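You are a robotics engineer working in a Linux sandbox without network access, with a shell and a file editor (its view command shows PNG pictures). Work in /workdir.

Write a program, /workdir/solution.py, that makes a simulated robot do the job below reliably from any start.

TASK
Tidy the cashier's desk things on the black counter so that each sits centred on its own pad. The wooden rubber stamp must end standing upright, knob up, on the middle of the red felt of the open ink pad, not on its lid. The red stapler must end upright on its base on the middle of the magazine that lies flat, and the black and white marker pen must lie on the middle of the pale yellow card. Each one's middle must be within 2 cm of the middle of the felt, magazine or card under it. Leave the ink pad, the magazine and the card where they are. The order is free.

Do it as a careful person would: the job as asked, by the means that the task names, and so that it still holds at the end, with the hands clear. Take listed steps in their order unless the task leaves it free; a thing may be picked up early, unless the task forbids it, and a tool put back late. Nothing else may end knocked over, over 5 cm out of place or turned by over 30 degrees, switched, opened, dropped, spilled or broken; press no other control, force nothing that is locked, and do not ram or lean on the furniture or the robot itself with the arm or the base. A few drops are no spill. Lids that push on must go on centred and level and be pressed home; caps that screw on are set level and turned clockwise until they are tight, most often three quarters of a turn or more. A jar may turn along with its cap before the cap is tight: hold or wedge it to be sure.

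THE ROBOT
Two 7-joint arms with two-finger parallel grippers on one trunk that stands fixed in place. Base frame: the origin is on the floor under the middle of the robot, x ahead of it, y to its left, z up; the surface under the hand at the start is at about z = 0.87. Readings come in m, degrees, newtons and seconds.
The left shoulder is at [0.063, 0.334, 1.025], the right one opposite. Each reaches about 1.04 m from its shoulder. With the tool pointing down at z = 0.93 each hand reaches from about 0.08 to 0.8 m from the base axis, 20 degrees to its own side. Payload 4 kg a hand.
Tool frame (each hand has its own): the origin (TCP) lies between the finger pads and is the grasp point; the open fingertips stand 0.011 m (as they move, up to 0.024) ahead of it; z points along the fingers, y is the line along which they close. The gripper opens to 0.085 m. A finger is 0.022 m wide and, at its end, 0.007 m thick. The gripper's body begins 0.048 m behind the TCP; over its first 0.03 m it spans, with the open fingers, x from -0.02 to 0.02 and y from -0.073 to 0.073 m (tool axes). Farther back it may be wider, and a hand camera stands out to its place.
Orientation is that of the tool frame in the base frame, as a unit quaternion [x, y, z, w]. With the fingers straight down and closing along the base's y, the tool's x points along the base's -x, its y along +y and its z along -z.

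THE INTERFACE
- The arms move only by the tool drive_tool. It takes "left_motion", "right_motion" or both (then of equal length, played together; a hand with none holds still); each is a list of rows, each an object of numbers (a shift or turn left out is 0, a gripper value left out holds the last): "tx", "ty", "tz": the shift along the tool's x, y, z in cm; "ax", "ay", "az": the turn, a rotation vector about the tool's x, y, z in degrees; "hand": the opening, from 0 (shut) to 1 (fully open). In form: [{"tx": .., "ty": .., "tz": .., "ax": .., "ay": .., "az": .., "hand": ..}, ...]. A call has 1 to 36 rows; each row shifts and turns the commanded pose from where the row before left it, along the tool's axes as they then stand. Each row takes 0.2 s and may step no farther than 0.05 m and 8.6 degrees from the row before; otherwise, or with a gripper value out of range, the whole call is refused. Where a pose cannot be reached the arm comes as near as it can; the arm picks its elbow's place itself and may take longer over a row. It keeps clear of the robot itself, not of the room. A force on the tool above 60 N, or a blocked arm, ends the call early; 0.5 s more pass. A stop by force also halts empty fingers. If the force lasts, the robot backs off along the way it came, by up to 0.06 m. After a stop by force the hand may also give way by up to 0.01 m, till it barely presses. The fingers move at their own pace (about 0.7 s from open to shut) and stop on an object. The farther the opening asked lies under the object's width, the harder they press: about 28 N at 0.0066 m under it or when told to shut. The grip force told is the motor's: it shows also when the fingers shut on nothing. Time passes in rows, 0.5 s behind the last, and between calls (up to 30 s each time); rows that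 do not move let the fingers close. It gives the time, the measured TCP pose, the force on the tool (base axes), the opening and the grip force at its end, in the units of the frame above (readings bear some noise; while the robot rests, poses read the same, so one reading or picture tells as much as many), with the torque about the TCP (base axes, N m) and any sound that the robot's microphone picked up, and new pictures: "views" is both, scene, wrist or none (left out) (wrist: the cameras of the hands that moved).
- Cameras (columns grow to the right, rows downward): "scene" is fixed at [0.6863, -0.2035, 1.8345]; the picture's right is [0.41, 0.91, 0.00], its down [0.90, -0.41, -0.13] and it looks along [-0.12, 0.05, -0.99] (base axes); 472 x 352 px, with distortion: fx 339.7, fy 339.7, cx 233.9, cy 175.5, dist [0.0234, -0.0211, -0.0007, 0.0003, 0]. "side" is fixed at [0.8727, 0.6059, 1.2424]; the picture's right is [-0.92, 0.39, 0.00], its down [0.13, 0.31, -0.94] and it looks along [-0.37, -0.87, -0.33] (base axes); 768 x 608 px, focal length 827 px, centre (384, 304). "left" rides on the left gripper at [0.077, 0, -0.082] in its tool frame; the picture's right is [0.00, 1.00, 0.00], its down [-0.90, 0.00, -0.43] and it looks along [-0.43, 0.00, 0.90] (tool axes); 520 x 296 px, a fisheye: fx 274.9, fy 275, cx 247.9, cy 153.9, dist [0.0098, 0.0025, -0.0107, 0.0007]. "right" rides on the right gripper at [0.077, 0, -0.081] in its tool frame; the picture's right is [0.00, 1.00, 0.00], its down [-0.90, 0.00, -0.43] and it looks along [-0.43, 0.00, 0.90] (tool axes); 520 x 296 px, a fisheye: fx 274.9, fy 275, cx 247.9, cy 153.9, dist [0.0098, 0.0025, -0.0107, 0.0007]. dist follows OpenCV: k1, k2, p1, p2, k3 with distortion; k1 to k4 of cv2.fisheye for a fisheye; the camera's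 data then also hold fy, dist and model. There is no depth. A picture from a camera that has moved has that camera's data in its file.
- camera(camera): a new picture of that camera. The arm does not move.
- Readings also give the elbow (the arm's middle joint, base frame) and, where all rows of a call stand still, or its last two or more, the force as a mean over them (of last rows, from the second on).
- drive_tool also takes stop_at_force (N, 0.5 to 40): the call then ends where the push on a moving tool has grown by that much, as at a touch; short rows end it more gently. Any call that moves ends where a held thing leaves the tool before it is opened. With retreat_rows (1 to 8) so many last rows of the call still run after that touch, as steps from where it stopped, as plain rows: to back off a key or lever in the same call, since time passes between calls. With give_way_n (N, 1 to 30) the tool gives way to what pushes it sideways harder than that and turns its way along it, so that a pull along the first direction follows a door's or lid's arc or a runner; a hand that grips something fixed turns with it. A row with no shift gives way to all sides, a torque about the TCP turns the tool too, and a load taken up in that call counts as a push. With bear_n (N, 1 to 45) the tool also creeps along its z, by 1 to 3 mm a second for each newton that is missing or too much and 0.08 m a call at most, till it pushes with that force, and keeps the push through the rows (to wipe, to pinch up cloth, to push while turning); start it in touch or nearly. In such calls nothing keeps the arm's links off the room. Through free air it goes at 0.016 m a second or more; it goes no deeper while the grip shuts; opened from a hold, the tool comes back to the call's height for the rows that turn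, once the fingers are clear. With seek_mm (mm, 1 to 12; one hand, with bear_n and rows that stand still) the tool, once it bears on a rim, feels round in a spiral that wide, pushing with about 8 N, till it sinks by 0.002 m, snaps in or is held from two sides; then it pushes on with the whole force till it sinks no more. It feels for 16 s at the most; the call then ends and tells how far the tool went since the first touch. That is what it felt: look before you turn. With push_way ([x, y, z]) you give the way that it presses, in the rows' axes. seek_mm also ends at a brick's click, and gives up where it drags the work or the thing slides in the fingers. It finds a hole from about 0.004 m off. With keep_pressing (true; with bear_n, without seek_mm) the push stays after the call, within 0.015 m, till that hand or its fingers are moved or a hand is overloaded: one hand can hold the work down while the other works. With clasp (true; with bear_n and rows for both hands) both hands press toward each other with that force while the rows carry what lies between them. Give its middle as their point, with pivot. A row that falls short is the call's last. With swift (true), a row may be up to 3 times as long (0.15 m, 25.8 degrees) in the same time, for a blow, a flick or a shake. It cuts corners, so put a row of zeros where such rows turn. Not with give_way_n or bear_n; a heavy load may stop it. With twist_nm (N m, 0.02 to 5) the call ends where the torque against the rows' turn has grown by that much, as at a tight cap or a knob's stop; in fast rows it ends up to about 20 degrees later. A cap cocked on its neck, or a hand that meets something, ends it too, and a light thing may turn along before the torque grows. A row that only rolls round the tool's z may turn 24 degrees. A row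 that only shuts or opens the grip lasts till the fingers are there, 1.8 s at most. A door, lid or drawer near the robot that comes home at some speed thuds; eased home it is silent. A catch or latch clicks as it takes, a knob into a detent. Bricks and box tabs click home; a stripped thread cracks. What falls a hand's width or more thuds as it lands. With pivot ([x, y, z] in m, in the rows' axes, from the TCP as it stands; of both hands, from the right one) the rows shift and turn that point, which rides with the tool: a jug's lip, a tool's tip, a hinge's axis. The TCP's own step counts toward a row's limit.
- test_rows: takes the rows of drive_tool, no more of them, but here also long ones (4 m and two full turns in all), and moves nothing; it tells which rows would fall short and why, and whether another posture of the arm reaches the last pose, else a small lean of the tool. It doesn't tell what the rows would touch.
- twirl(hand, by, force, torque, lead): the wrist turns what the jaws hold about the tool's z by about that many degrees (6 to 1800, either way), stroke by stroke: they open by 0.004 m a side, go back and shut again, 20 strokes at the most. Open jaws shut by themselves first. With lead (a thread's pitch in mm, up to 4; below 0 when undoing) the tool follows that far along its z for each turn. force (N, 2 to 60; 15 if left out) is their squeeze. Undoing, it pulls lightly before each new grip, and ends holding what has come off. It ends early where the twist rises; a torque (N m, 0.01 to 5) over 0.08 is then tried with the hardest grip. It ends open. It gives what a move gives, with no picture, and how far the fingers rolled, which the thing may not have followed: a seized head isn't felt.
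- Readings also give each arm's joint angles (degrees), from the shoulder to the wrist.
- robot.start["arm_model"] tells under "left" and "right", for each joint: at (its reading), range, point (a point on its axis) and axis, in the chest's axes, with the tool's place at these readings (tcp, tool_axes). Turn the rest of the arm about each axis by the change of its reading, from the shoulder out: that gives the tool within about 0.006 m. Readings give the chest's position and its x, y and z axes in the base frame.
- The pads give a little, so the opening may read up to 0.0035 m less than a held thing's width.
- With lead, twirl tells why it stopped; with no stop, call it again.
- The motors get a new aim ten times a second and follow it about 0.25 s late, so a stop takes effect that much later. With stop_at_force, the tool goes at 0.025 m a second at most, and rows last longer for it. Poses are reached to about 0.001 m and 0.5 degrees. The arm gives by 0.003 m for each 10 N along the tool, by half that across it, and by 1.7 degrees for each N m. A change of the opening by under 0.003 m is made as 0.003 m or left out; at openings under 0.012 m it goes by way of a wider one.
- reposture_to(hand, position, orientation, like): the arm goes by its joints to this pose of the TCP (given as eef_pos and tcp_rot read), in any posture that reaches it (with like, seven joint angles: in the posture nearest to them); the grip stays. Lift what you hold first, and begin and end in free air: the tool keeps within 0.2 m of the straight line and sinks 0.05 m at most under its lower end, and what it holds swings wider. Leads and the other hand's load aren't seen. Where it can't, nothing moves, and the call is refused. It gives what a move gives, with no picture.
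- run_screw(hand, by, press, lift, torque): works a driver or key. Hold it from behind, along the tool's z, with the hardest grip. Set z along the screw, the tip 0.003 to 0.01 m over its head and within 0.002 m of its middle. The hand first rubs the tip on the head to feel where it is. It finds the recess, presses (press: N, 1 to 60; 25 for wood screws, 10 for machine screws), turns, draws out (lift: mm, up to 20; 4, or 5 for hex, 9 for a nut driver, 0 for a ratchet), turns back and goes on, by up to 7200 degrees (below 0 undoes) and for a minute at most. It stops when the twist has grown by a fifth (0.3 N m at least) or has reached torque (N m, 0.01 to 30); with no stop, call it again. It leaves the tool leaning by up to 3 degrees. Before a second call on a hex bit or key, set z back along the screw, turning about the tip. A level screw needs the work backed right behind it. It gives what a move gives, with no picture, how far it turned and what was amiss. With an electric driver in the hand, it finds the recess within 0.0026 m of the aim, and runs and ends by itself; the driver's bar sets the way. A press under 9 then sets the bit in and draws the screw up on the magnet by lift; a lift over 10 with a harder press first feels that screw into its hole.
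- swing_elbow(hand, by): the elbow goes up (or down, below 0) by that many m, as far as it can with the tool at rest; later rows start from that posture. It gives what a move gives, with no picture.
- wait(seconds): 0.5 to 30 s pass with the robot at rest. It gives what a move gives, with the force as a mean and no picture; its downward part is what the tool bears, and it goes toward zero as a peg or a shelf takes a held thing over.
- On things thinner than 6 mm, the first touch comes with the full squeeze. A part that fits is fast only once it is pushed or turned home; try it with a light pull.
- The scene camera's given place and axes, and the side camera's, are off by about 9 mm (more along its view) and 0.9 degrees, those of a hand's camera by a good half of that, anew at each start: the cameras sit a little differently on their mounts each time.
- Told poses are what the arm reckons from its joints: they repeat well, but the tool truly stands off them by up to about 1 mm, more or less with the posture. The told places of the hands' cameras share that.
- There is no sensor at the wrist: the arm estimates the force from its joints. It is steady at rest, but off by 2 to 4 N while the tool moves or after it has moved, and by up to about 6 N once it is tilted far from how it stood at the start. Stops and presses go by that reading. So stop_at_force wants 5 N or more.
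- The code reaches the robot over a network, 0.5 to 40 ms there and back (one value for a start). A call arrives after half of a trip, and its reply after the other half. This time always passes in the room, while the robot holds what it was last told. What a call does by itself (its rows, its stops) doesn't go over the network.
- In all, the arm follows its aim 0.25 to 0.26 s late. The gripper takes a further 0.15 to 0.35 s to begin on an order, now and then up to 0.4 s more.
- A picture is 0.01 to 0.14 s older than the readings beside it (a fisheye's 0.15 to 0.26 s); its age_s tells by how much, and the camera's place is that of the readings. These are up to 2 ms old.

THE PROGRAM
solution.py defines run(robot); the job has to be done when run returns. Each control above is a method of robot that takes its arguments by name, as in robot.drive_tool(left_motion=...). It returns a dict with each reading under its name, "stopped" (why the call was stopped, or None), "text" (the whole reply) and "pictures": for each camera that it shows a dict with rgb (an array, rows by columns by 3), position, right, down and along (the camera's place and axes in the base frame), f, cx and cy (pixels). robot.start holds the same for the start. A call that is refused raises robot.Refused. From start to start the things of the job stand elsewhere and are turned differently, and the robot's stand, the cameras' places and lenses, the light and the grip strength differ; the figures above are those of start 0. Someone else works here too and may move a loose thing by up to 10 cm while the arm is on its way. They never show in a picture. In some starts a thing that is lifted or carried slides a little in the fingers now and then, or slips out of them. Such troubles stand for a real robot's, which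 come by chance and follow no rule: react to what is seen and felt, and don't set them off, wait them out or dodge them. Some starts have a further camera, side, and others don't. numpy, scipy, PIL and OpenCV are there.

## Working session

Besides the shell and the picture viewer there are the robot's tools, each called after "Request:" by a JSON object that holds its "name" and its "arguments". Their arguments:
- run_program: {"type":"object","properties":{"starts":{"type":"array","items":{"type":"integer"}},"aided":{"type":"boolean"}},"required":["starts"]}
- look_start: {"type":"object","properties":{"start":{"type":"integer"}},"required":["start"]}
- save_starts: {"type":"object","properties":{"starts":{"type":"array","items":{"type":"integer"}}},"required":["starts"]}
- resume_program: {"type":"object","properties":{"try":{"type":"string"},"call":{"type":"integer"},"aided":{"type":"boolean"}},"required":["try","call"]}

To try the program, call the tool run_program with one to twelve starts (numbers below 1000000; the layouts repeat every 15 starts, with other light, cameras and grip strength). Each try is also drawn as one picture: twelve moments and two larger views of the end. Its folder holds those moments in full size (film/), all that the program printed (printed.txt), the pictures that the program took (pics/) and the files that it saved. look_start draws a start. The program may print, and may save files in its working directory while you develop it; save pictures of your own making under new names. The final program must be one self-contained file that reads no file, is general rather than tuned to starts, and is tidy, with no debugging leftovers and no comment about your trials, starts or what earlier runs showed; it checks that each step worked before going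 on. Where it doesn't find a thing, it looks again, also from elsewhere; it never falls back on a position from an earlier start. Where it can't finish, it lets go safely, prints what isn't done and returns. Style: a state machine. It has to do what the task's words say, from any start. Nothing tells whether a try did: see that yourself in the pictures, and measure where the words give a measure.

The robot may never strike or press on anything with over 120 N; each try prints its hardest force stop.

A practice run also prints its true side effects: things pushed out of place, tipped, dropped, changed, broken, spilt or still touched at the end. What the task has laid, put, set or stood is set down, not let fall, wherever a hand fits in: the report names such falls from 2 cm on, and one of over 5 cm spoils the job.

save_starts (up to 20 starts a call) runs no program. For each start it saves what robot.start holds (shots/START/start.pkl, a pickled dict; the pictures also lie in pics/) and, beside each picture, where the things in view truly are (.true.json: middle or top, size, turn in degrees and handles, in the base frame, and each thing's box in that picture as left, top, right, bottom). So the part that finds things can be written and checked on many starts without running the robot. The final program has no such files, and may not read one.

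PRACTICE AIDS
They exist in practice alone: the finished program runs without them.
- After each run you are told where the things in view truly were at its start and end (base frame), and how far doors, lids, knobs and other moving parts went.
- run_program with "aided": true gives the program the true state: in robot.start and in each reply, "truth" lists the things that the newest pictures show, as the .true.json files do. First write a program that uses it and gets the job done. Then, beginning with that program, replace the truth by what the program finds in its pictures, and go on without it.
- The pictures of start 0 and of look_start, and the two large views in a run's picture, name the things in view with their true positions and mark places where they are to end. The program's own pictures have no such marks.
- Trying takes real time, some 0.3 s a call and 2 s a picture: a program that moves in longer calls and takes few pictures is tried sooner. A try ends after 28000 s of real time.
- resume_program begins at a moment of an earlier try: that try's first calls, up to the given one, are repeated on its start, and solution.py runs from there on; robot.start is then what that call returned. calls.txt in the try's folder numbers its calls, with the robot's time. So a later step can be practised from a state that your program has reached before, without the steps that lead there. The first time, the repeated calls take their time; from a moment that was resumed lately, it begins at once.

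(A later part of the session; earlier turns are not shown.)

Request:
{"name": "run_program", "arguments": {"starts": [70004,70005,70006,70007,70008,70009,312345,456791,654323,999989]}}

```text
start 70004: the program ran to its end; ended at 181 s after 74 calls; force stops 0; side effects: none; picture: runs/021_start70004/film.png
truly, at the start (base frame, m): rubber stamp middle [0.544, -0.33, 0.909], turned 90.0 degrees; ink pad top [0.716, -0.32, 0.884], turned 90.0 degrees; stapler middle [0.448, -0.304, 0.886], turned 90.0 degrees; ruttlemay magazine middle [0.73, 0.13, 0.873], turned 90.0 degrees; marker pen middle [0.565, -0.162, 0.879], turned 90.0 degrees; rain check card middle [0.393, -0.045, 0.87], turned -116.0 degrees; lid middle [0.445, -0.615, 1.123], turned -170.0 degrees; stapler arm middle [0.448, -0.303, 0.911], turned to -0.0 degrees (shut 0.0, open 9.0); buttermilk bottle middle [0.445, -0.615, 0.999], turned -170.0 degrees; pineapple middle [0.57, -0.55, 1.005], turned 90.0 degrees; ink pad middle [0.68, -0.32, 0.878], turned 90.0 degrees; gelatin box middle [0.385, -0.75, 0.92], turned 90.0 degrees
truly, at the end (base frame, m): rubber stamp middle [0.715, -0.32, 0.923], turned 92.0 degrees; ink pad top [0.716, -0.32, 0.884], turned 90.0 degrees; stapler middle [0.734, 0.131, 0.893], turned -165.0 degrees; ruttlemay magazine middle [0.73, 0.13, 0.873], turned 90.0 degrees; marker pen middle [0.394, -0.044, 0.879], turned 64.0 degrees; rain check card middle [0.393, -0.045, 0.87], turned -116.0 degrees; ink pad middle [0.68, -0.32, 0.878], turned 90.0 degrees; pineapple middle [0.57, -0.55, 1.005], turned 90.0 degrees; lid middle [0.445, -0.615, 1.123], turned -170.0 degrees; buttermilk bottle middle [0.445, -0.615, 0.999], turned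 -170.0 degrees
truly, parts that move: stapler arm turns from 0 (shut) to 9 (open) degrees: -0 at the start, -0 to -0 on the way, -0 at the end
done: the stamp is 0 mm from the middle of the ink pad
done: the stapler is 3 mm from the middle of the magazine
done: the marker is 2 mm from the middle of the card

start 70005: the program ran to its end; ended at 217 s after 87 calls; force stops 0; side effects: none; picture: runs/021_start70005/film.png
truly, at the start (base frame, m): rubber stamp middle [0.807, -0.356, 0.909], turned 90.0 degrees; ink pad top [0.716, -0.37, 0.884], turned 90.0 degrees; stapler middle [0.527, -0.255, 0.886], turned 90.0 degrees; ruttlemay magazine middle [0.73, 0.08, 0.873], turned 90.0 degrees; marker pen middle [0.51, -0.024, 0.879], turned 90.0 degrees; rain check card middle [0.672, -0.202, 0.87], turned -151.0 degrees; stapler arm middle [0.527, -0.254, 0.911], turned to -0.0 degrees (shut 0.0, open 9.0); lid middle [0.445, -0.665, 1.123], turned -170.0 degrees; ink pad middle [0.68, -0.37, 0.878], turned 90.0 degrees; pineapple middle [0.57, -0.6, 1.005], turned 90.0 degrees; buttermilk bottle middle [0.445, -0.665, 0.999], turned -170.0 degrees
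truly, at the end (base frame, m): rubber stamp middle [0.716, -0.368, 0.923], turned 89.0 degrees; ink pad top [0.716, -0.37, 0.884], turned 90.0 degrees; stapler middle [0.728, 0.082, 0.893], turned 30.0 degrees; ruttlemay magazine middle [0.73, 0.08, 0.873], turned 90.0 degrees; marker pen middle [0.673, -0.203, 0.879], turned 29.0 degrees; rain check card middle [0.672, -0.202, 0.87], turned -151.0 degrees; ink pad middle [0.68, -0.37, 0.878], turned 90.0 degrees; pineapple middle [0.57, -0.6, 1.005], turned 90.0 degrees; lid middle [0.445, -0.665, 1.123], turned -170.0 degrees
truly, parts that move: stapler arm turns from 0 (shut) to 9 (open) degrees: -0 at the start, -0 to -0 on the way, -0 at the end
GRIP: stopped in row 12 (left hand): the force on the tool changed by as much as was asked; the commanded pose now lies on the row's line, as far along as the tool got
done: the stamp is 3 mm from the middle of the ink pad
done: the stapler is 2 mm from the middle of the magazine
done: the marker is 1 mm from the middle of the card

start 70006: the program ran to its end; ended at 222 s after 86 calls; force stops 0; side effects: none; picture: runs/021_start70006/film.png
truly, at the start (base frame, m): rubber stamp middle [0.865, -0.109, 0.909], turned 90.0 degrees; ink pad top [0.766, -0.37, 0.884], turned 90.0 degrees; stapler middle [0.426, -0.495, 0.886], turned 90.0 degrees; ruttlemay magazine middle [0.78, 0.08, 0.873], turned 90.0 degrees; marker pen middle [0.525, 0.031, 0.879], turned 90.0 degrees; rain check card middle [0.458, -0.24, 0.87], turned -30.0 degrees; stapler arm middle [0.426, -0.494, 0.911], turned to -0.0 degrees (shut 0.0, open 9.0); lid middle [0.495, -0.665, 1.123], turned -170.0 degrees; buttermilk bottle middle [0.495, -0.665, 0.999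], turned -170.0 degrees; pineapple middle [0.62, -0.6, 1.005], turned 90.0 degrees; ink pad middle [0.73, -0.37, 0.878], turned 90.0 degrees
truly, at the end (base frame, m): rubber stamp middle [0.768, -0.369, 0.923], turned 89.0 degrees; ink pad top [0.766, -0.37, 0.884], turned 90.0 degrees; stapler middle [0.78, 0.08, 0.893], turned -165.0 degrees; ruttlemay magazine middle [0.78, 0.08, 0.873], turned 90.0 degrees; marker pen middle [0.46, -0.241, 0.88], turned -30.0 degrees; rain check card middle [0.458, -0.24, 0.87], turned -30.0 degrees; ink pad middle [0.73, -0.37, 0.878], turned 90.0 degrees; lid middle [0.495, -0.665, 1.123], turned -170.0 degrees; pineapple middle [0.62, -0.6, 1.005], turned 90.0 degrees
truly, parts that move: stapler arm turns from 0 (shut) to 9 (open) degrees: -0 at the start, -0 to -0 on the way, -0 at the end
GRIP: the marker is no longer where it was
done: the stamp is 1 mm from the middle of the ink pad
done: the stapler is 2 mm from the middle of the magazine
done: the marker is 1 mm from the middle of the card

start 70007: the program ran to its end; ended at 256 s after 110 calls; force stops 0; side effects: none; picture: runs/021_start70007/film.png
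truly, at the start (base frame, m): rubber stamp middle [0.79, -0.087, 0.909], turned 90.0 degrees; ink pad top [0.716, -0.37, 0.884], turned 90.0 degrees; stapler middle [0.559, -0.321, 0.886], turned 90.0 degrees; ruttlemay magazine middle [0.73, 0.08, 0.873], turned 90.0 degrees; marker pen middle [0.486, -0.307, 0.879], turned 90.0 degrees; rain check card middle [0.473, -0.157, 0.87], turned -26.0 degrees; stapler arm middle [0.559, -0.319, 0.911], turned to -0.0 degrees (shut 0.0, open 9.0); lid middle [0.445, -0.665, 1.123], turned -170.0 degrees; ink pad middle [0.68, -0.37, 0.878], turned 90.0 degrees; pineapple middle [0.57, -0.6, 1.005], turned 90.0 degrees; buttermilk bottle middle [0.445, -0.665, 0.999], turned -170.0 degrees
truly, at the end (base frame, m): rubber stamp middle [0.716, -0.369, 0.923], turned 90.0 degrees; ink pad top [0.716, -0.37, 0.884], turned 90.0 degrees; stapler middle [0.73, 0.08, 0.893], turned -180.0 degrees; ruttlemay magazine middle [0.73, 0.08, 0.873], turned 90.0 degrees; marker pen middle [0.476, -0.156, 0.879], turned 154.0 degrees; rain check card middle [0.473, -0.157, 0.87], turned -26.0 degrees; ink pad middle [0.68, -0.37, 0.878], turned 90.0 degrees; pineapple middle [0.57, -0.6, 1.005], turned 90.0 degrees; lid middle [0.445, -0.665, 1.123], turned -170.0 degrees
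truly, parts that move: stapler arm turns from 0 (shut) to 9 (open) degrees: -0 at the start, -0 to -0 on the way, -0 at the end
CARRY: stopped in row 14 (right hand): the held thing left the tool; the commanded pose is now the measured one
CARRY: stopped in row 6 (left hand): the held thing left the tool; the commanded pose is now the measured one
done: the stamp is 1 mm from the middle of the ink pad
done: the stapler is 3 mm from the middle of the magazine
done: the marker is 1 mm from the middle of the card

start 70008: the program ran to its end; ended at 182 s after 74 calls; force stops 0; side effects: none; picture: runs/021_start70008/film.png
truly, at the start (base frame, m): rubber stamp middle [0.748, -0.146, 0.909], turned 90.0 degrees; ink pad top [0.716, -0.37, 0.884], turned 90.0 degrees; stapler middle [0.442, -0.51, 0.886], turned 90.0 degrees; ruttlemay magazine middle [0.73, 0.08, 0.873], turned 90.0 degrees; marker pen middle [0.448, -0.206, 0.879], turned 90.0 degrees; rain check card middle [0.479, -0.089, 0.87], turned -174.0 degrees; stapler arm middle [0.442, -0.508, 0.911], turned to -0.0 degrees (shut 0.0, open 9.0); lid middle [0.445, -0.665, 1.123], turned -170.0 degrees; pineapple middle [0.57, -0.6, 1.005], turned 90.0 degrees; buttermilk bottle middle [0.445, -0.665, 0.999], turned -170.0 degrees; ink pad middle [0.68, -0.37, 0.878], turned 90.0 degrees
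truly, at the end (base frame, m): rubber stamp middle [0.717, -0.369, 0.923], turned 89.0 degrees; ink pad top [0.716, -0.37, 0.884], turned 90.0 degrees; stapler middle [0.73, 0.082, 0.893], turned -165.0 degrees; ruttlemay magazine middle [0.73, 0.08, 0.873], turned 90.0 degrees; marker pen middle [0.479, -0.089, 0.879], turned 6.0 degrees; rain check card middle [0.479, -0.089, 0.87], turned -174.0 degrees; ink pad middle [0.68, -0.37, 0.878], turned 90.0 degrees; pineapple middle [0.57, -0.6, 1.005], turned 90.0 degrees; lid middle [0.445, -0.665, 1.123], turned -170.0 degrees
truly, parts that move: stapler arm turns from 0 (shut) to 9 (open) degrees: -0 at the start, -0 to -0 on the way, -0 at the end
done: the stamp is 1 mm from the middle of the ink pad
done: the stapler is 1 mm from the middle of the magazine
done: the marker is 3 mm from the middle of the card

start 70009: the program ran to its end; ended at 412 s after 177 calls; force stops 0; side effects: none; picture: runs/021_start70009/film.png
truly, at the start (base frame, m): rubber stamp middle [0.806, -0.064, 0.909], turned 90.0 degrees; ink pad top [0.716, -0.32, 0.884], turned 90.0 degrees; stapler middle [0.438, -0.426, 0.886], turned 90.0 degrees; ruttlemay magazine middle [0.73, 0.13, 0.873], turned 90.0 degrees; marker pen middle [0.423, -0.034, 0.879], turned 90.0 degrees; rain check card middle [0.364, -0.046, 0.87], turned 87.0 degrees; stapler arm middle [0.438, -0.425, 0.911], turned to -0.0 degrees (shut 0.0, open 9.0); lid middle [0.445, -0.615, 1.123], turned -170.0 degrees; pineapple middle [0.57, -0.55, 1.005], turned 90.0 degrees; buttermilk bottle middle [0.445, -0.615, 0.999], turned -170.0 degrees; ink pad middle [0.68, -0.32, 0.878], turned 90.0 degrees
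truly, at the end (base frame, m): rubber stamp middle [0.718, -0.32, 0.923], turned -119.0 degrees; ink pad top [0.716, -0.32, 0.884], turned 90.0 degrees; stapler middle [0.735, 0.133, 0.893], turned -135.0 degrees; ruttlemay magazine middle [0.73, 0.13, 0.873], turned 90.0 degrees; marker pen middle [0.366, -0.048, 0.879], turned 87.0 degrees; rain check card middle [0.364, -0.046, 0.87], turned 87.0 degrees; lid middle [0.445, -0.615, 1.123], turned -170.0 degrees; stapler arm middle [0.734, 0.132, 0.918], turned to -0.0 degrees (shut 0.0, open 9.0); buttermilk bottle middle [0.445, -0.615, 0.999], turned -170.0 degrees; pineapple middle [0.57, -0.55, 1.005], turned 90.0 degrees
truly, parts that move: stapler arm turns from 0 (shut) to 9 (open) degrees: -0 at the start, -0 to -0 on the way, -0 at the end
CARRY: stopped in row 6 (right hand): the held thing left the tool; the commanded pose is now the measured one
GRIP: the stapler is no longer where it was
LIFT: stopped in row 5 (right hand): the held thing left the tool; the commanded pose is now the measured one
done: the stamp is 4 mm from the middle of the ink pad
done: the stapler is 5 mm from the middle of the magazine
done: the marker is 4 mm from the middle of the card

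start 312345: the program ran to its end; ended at 323 s after 139 calls; force stops 0; side effects: none; picture: runs/021_start312345/film.png
truly, at the start (base frame, m): rubber stamp middle [0.807, -0.356, 0.909], turned 90.0 degrees; ink pad top [0.716, -0.37, 0.884], turned 90.0 degrees; stapler middle [0.527, -0.255, 0.886], turned 90.0 degrees; ruttlemay magazine middle [0.73, 0.08, 0.873], turned 90.0 degrees; marker pen middle [0.51, -0.024, 0.879], turned 90.0 degrees; rain check card middle [0.672, -0.202, 0.87], turned -151.0 degrees; stapler arm middle [0.527, -0.253, 0.911], turned to -0.0 degrees (shut 0.0, open 9.0); lid middle [0.445, -0.665, 1.123], turned -170.0 degrees; pineapple middle [0.57, -0.6, 1.005], turned 90.0 degrees; ink pad middle [0.68, -0.37, 0.878], turned 90.0 degrees; buttermilk bottle middle [0.445, -0.665, 0.999], turned -170.0 degrees
truly, at the end (base frame, m): rubber stamp middle [0.717, -0.368, 0.923], turned 88.0 degrees; ink pad top [0.716, -0.37, 0.884], turned 90.0 degrees; stapler middle [0.733, 0.08, 0.893], turned -180.0 degrees; ruttlemay magazine middle [0.73, 0.08, 0.873], turned 90.0 degrees; marker pen middle [0.686, -0.206, 0.879], turned 46.0 degrees; rain check card middle [0.683, -0.206, 0.87], turned -150.0 degrees; stapler arm middle [0.731, 0.08, 0.918], turned to -0.0 degrees (shut 0.0, open 9.0); lid middle [0.445, -0.665, 1.123], turned -170.0 degrees; buttermilk bottle middle [0.445, -0.665, 0.999], turned -170.0 degrees; pineapple middle [0.57, -0.6, 1.005], turned 90.0 degrees
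truly, parts that move: stapler arm turns from 0 (shut) to 9 (open) degrees: -0 at the start, -0 to -0 on the way, -0 at the end
GRIP: the stapler is no longer where it was
LIFT: stopped in row 5 (right hand): the held thing left the tool; the commanded pose is now the measured one
CARRY: stopped in row 16 (right hand): the held thing left the tool; the commanded pose is now the measured one
LIFT: stopped in row 5 (left hand): the held thing left the tool; the commanded pose is now the measured one
done: the stamp is 3 mm from the middle of the ink pad
done: the stapler is 2 mm from the middle of the magazine
done: the marker is 1 mm from the middle of the card

start 456791: the program ran to its end; ended at 222 s after 91 calls; force stops 0; side effects: none; picture: runs/021_start456791/film.png
truly, at the start (base frame, m): rubber stamp middle [0.793, -0.151, 0.909], turned 90.0 degrees; ink pad top [0.716, -0.32, 0.884], turned 90.0 degrees; stapler middle [0.546, -0.374, 0.886], turned 90.0 degrees; ruttlemay magazine middle [0.73, 0.13, 0.873], turned 90.0 degrees; marker pen middle [0.611, -0.051, 0.879], turned 90.0 degrees; rain check card middle [0.394, -0.267, 0.87], turned -5.0 degrees; stapler arm middle [0.546, -0.372, 0.911], turned to -0.0 degrees (shut 0.0, open 9.0); lid middle [0.445, -0.615, 1.123], turned -170.0 degrees; pineapple middle [0.57, -0.55, 1.005], turned 90.0 degrees; buttermilk bottle middle [0.445, -0.615, 0.999], turned -170.0 degrees; ink pad middle [0.68, -0.32, 0.878], turned 90.0 degrees
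truly, at the end (base frame, m): rubber stamp middle [0.718, -0.32, 0.923], turned 91.0 degrees; ink pad top [0.716, -0.32, 0.884], turned 90.0 degrees; stapler middle [0.73, 0.129, 0.893], turned 180.0 degrees; ruttlemay magazine middle [0.73, 0.13, 0.873], turned 90.0 degrees; marker pen middle [0.395, -0.266, 0.879], turned 131.0 degrees; rain check card middle [0.394, -0.267, 0.87], turned -5.0 degrees; ink pad middle [0.68, -0.32, 0.878], turned 90.0 degrees; pineapple middle [0.57, -0.55, 1.005], turned 90.0 degrees; lid middle [0.445, -0.615, 1.123], turned -170.0 degrees; buttermilk bottle middle [0.445, -0.615, 0.999], turned -170.0 degrees
truly, parts that move: stapler arm turns from 0 (shut) to 9 (open) degrees: -0 at the start, -0 to -0 on the way, -0 at the end
CARRY: stopped in row 8 (right hand): the held thing left the tool; the commanded pose is now the measured one
done: the stamp is 1 mm from the middle of the ink pad
done: the stapler is 1 mm from the middle of the magazine
done: the marker is 0 mm from the middle of the card

start 654323: the program ran to its end; ended at 206 s after 85 calls; force stops 0; side effects: none; picture: runs/021_start654323/film.png
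truly, at the start (base frame, m): rubber stamp middle [0.752, -0.314, 0.909], turned 90.0 degrees; ink pad top [0.716, -0.42, 0.884], turned 90.0 degrees; stapler middle [0.646, -0.267, 0.886], turned 90.0 degrees; ruttlemay magazine middle [0.73, 0.03, 0.873], turned 90.0 degrees; marker pen middle [0.542, -0.065, 0.879], turned 90.0 degrees; rain check card middle [0.413, 0.041, 0.87], turned -104.0 degrees; stapler arm middle [0.646, -0.265, 0.911], turned to -0.0 degrees (shut 0.0, open 9.0); ink pad middle [0.68, -0.42, 0.878], turned 90.0 degrees
truly, at the end (base frame, m): rubber stamp middle [0.716, -0.417, 0.923], turned 88.0 degrees; ink pad top [0.716, -0.42, 0.884], turned 90.0 degrees; stapler middle [0.729, 0.03, 0.893], turned 0.0 degrees; ruttlemay magazine middle [0.73, 0.03, 0.873], turned 90.0 degrees; marker pen middle [0.415, 0.04, 0.879], turned 76.0 degrees; rain check card middle [0.413, 0.041, 0.87], turned -104.0 degrees; ink pad middle [0.68, -0.42, 0.878], turned 90.0 degrees; stapler arm middle [0.73, 0.03, 0.918], turned to -0.0 degrees (shut 0.0, open 9.0)
truly, parts that move: stapler arm turns from 0 (shut) to 9 (open) degrees: -0 at the start, -0 to -0 on the way, -0 at the end
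GRIP: stopped in row 12 (right hand): the force on the tool changed by as much as was asked; the commanded pose now lies on the row's line, as far along as the tool got
done: the stamp is 1 mm from the middle of the ink pad
done: the stapler is 1 mm from the middle of the magazine
done: the marker is 2 mm from the middle of the card

start 999989: the program ran to its end; ended at 238 s after 103 calls; force stops 0; side effects: none; picture: runs/021_start999989/film.png
truly, at the start (base frame, m): rubber stamp middle [0.544, -0.33, 0.909], turned 90.0 degrees; ink pad top [0.716, -0.32, 0.884], turned 90.0 degrees; stapler middle [0.448, -0.304, 0.886], turned 90.0 degrees; ruttlemay magazine middle [0.73, 0.13, 0.873], turned 90.0 degrees; marker pen middle [0.565, -0.162, 0.879], turned 90.0 degrees; rain check card middle [0.393, -0.045, 0.87], turned -116.0 degrees; stapler arm middle [0.448, -0.302, 0.911], turned to -0.0 degrees (shut 0.0, open 9.0); lid middle [0.445, -0.615, 1.123], turned -170.0 degrees; buttermilk bottle middle [0.445, -0.615, 0.999], turned -170.0 degrees; pineapple middle [0.57, -0.55, 1.005], turned 90.0 degrees; ink pad middle [0.68, -0.32, 0.878], turned 90.0 degrees
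truly, at the end (base frame, m): rubber stamp middle [0.717, -0.32, 0.923], turned 89.0 degrees; ink pad top [0.716, -0.32, 0.884], turned 90.0 degrees; stapler middle [0.729, 0.13, 0.893], turned 60.0 degrees; ruttlemay magazine middle [0.729, 0.129, 0.873], turned 90.0 degrees; marker pen middle [0.394, -0.043, 0.879], turned 64.0 degrees; rain check card middle [0.393, -0.045, 0.87], turned -116.0 degrees; stapler arm middle [0.73, 0.131, 0.918], turned to -0.0 degrees (shut 0.0, open 9.0); ink pad middle [0.68, -0.32, 0.878], turned 90.0 degrees
truly, parts that move: stapler arm turns from 0 (shut) to 9 (open) degrees: -0 at the start, -0 to -0 on the way, -0 at the end
GRIP: the stapler is no longer where it was
CARRY: stopped in row 8 (right hand): the held thing left the tool; the commanded pose is now the measured one
done: the stamp is 0 mm from the middle of the ink pad
done: the stapler is 1 mm from the middle of the magazine
done: the marker is 1 mm from the middle of the card
```

```bash
cd /workdir && cmp solution.py runs/021_start70009/solution.py && cmp solution.py runs/019_start212/solution.py && echo "solution.py is the tried file"; grep -cE "truth|open\(|pickle|_hook|practice" solution.py; for k in "left the tool\|slipped" "no longer where" "force on the tool" "NOT done"; do echo "$k: $(cat runs/0{19,21}_*/printed.txt | grep -c "$k") times in $(grep -l "$k" runs/0{19,21}_*/printed.txt | wc -l) of $(ls -d runs/0{19,21}_* | wc -l) tries"; done
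```

```text
solution.py is the tried file
0
left the tool\|slipped: 10 times in 6 of 22 tries
no longer where: 9 times in 8 of 22 tries
force on the tool: 2 times in 2 of 22 tries
NOT done: 0 times in 0 of 22 tries
```

View /workdir/runs/021_start70009/film.png

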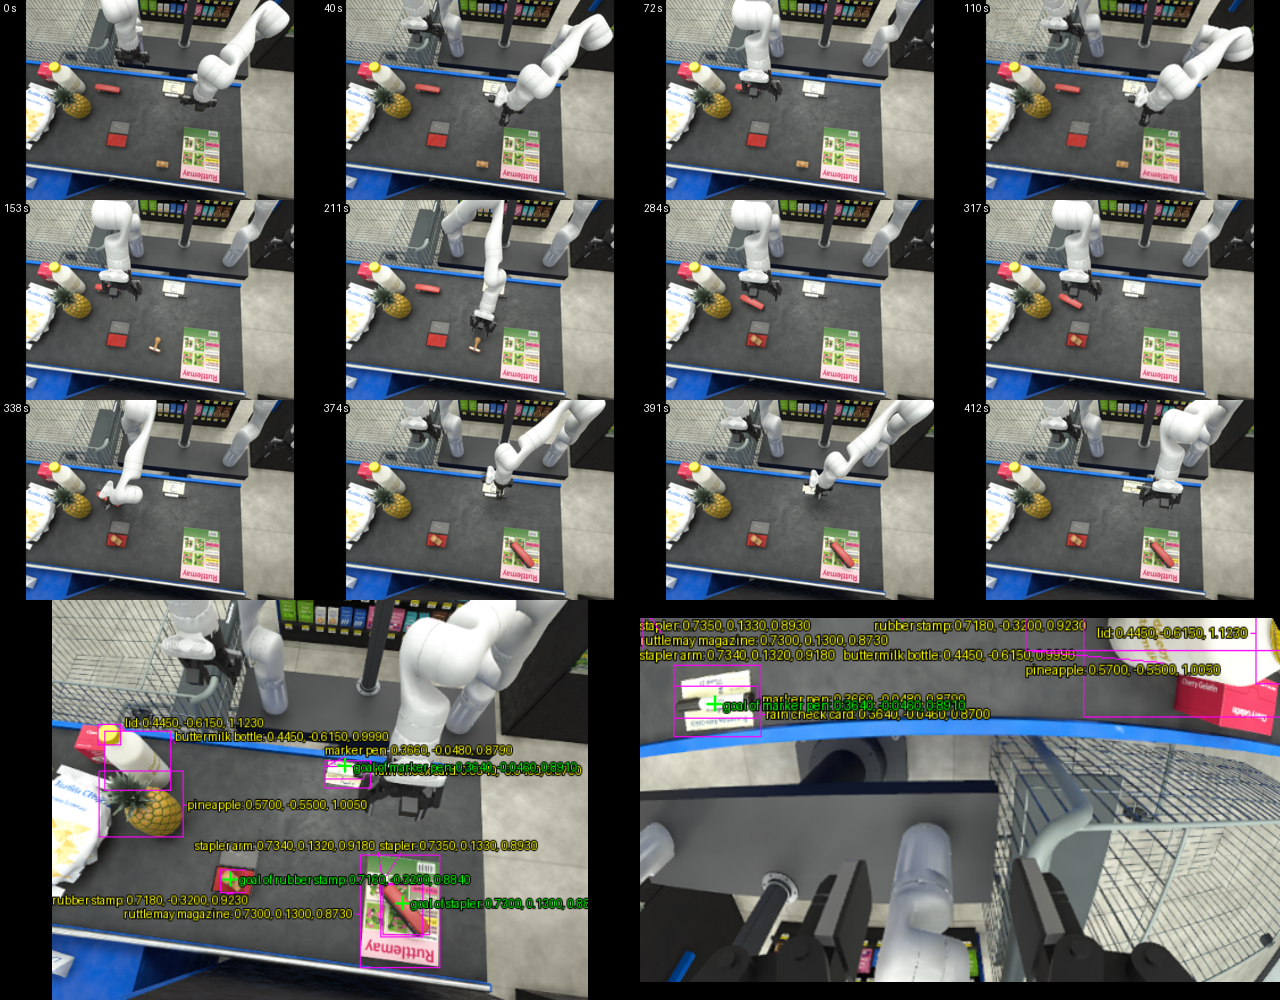

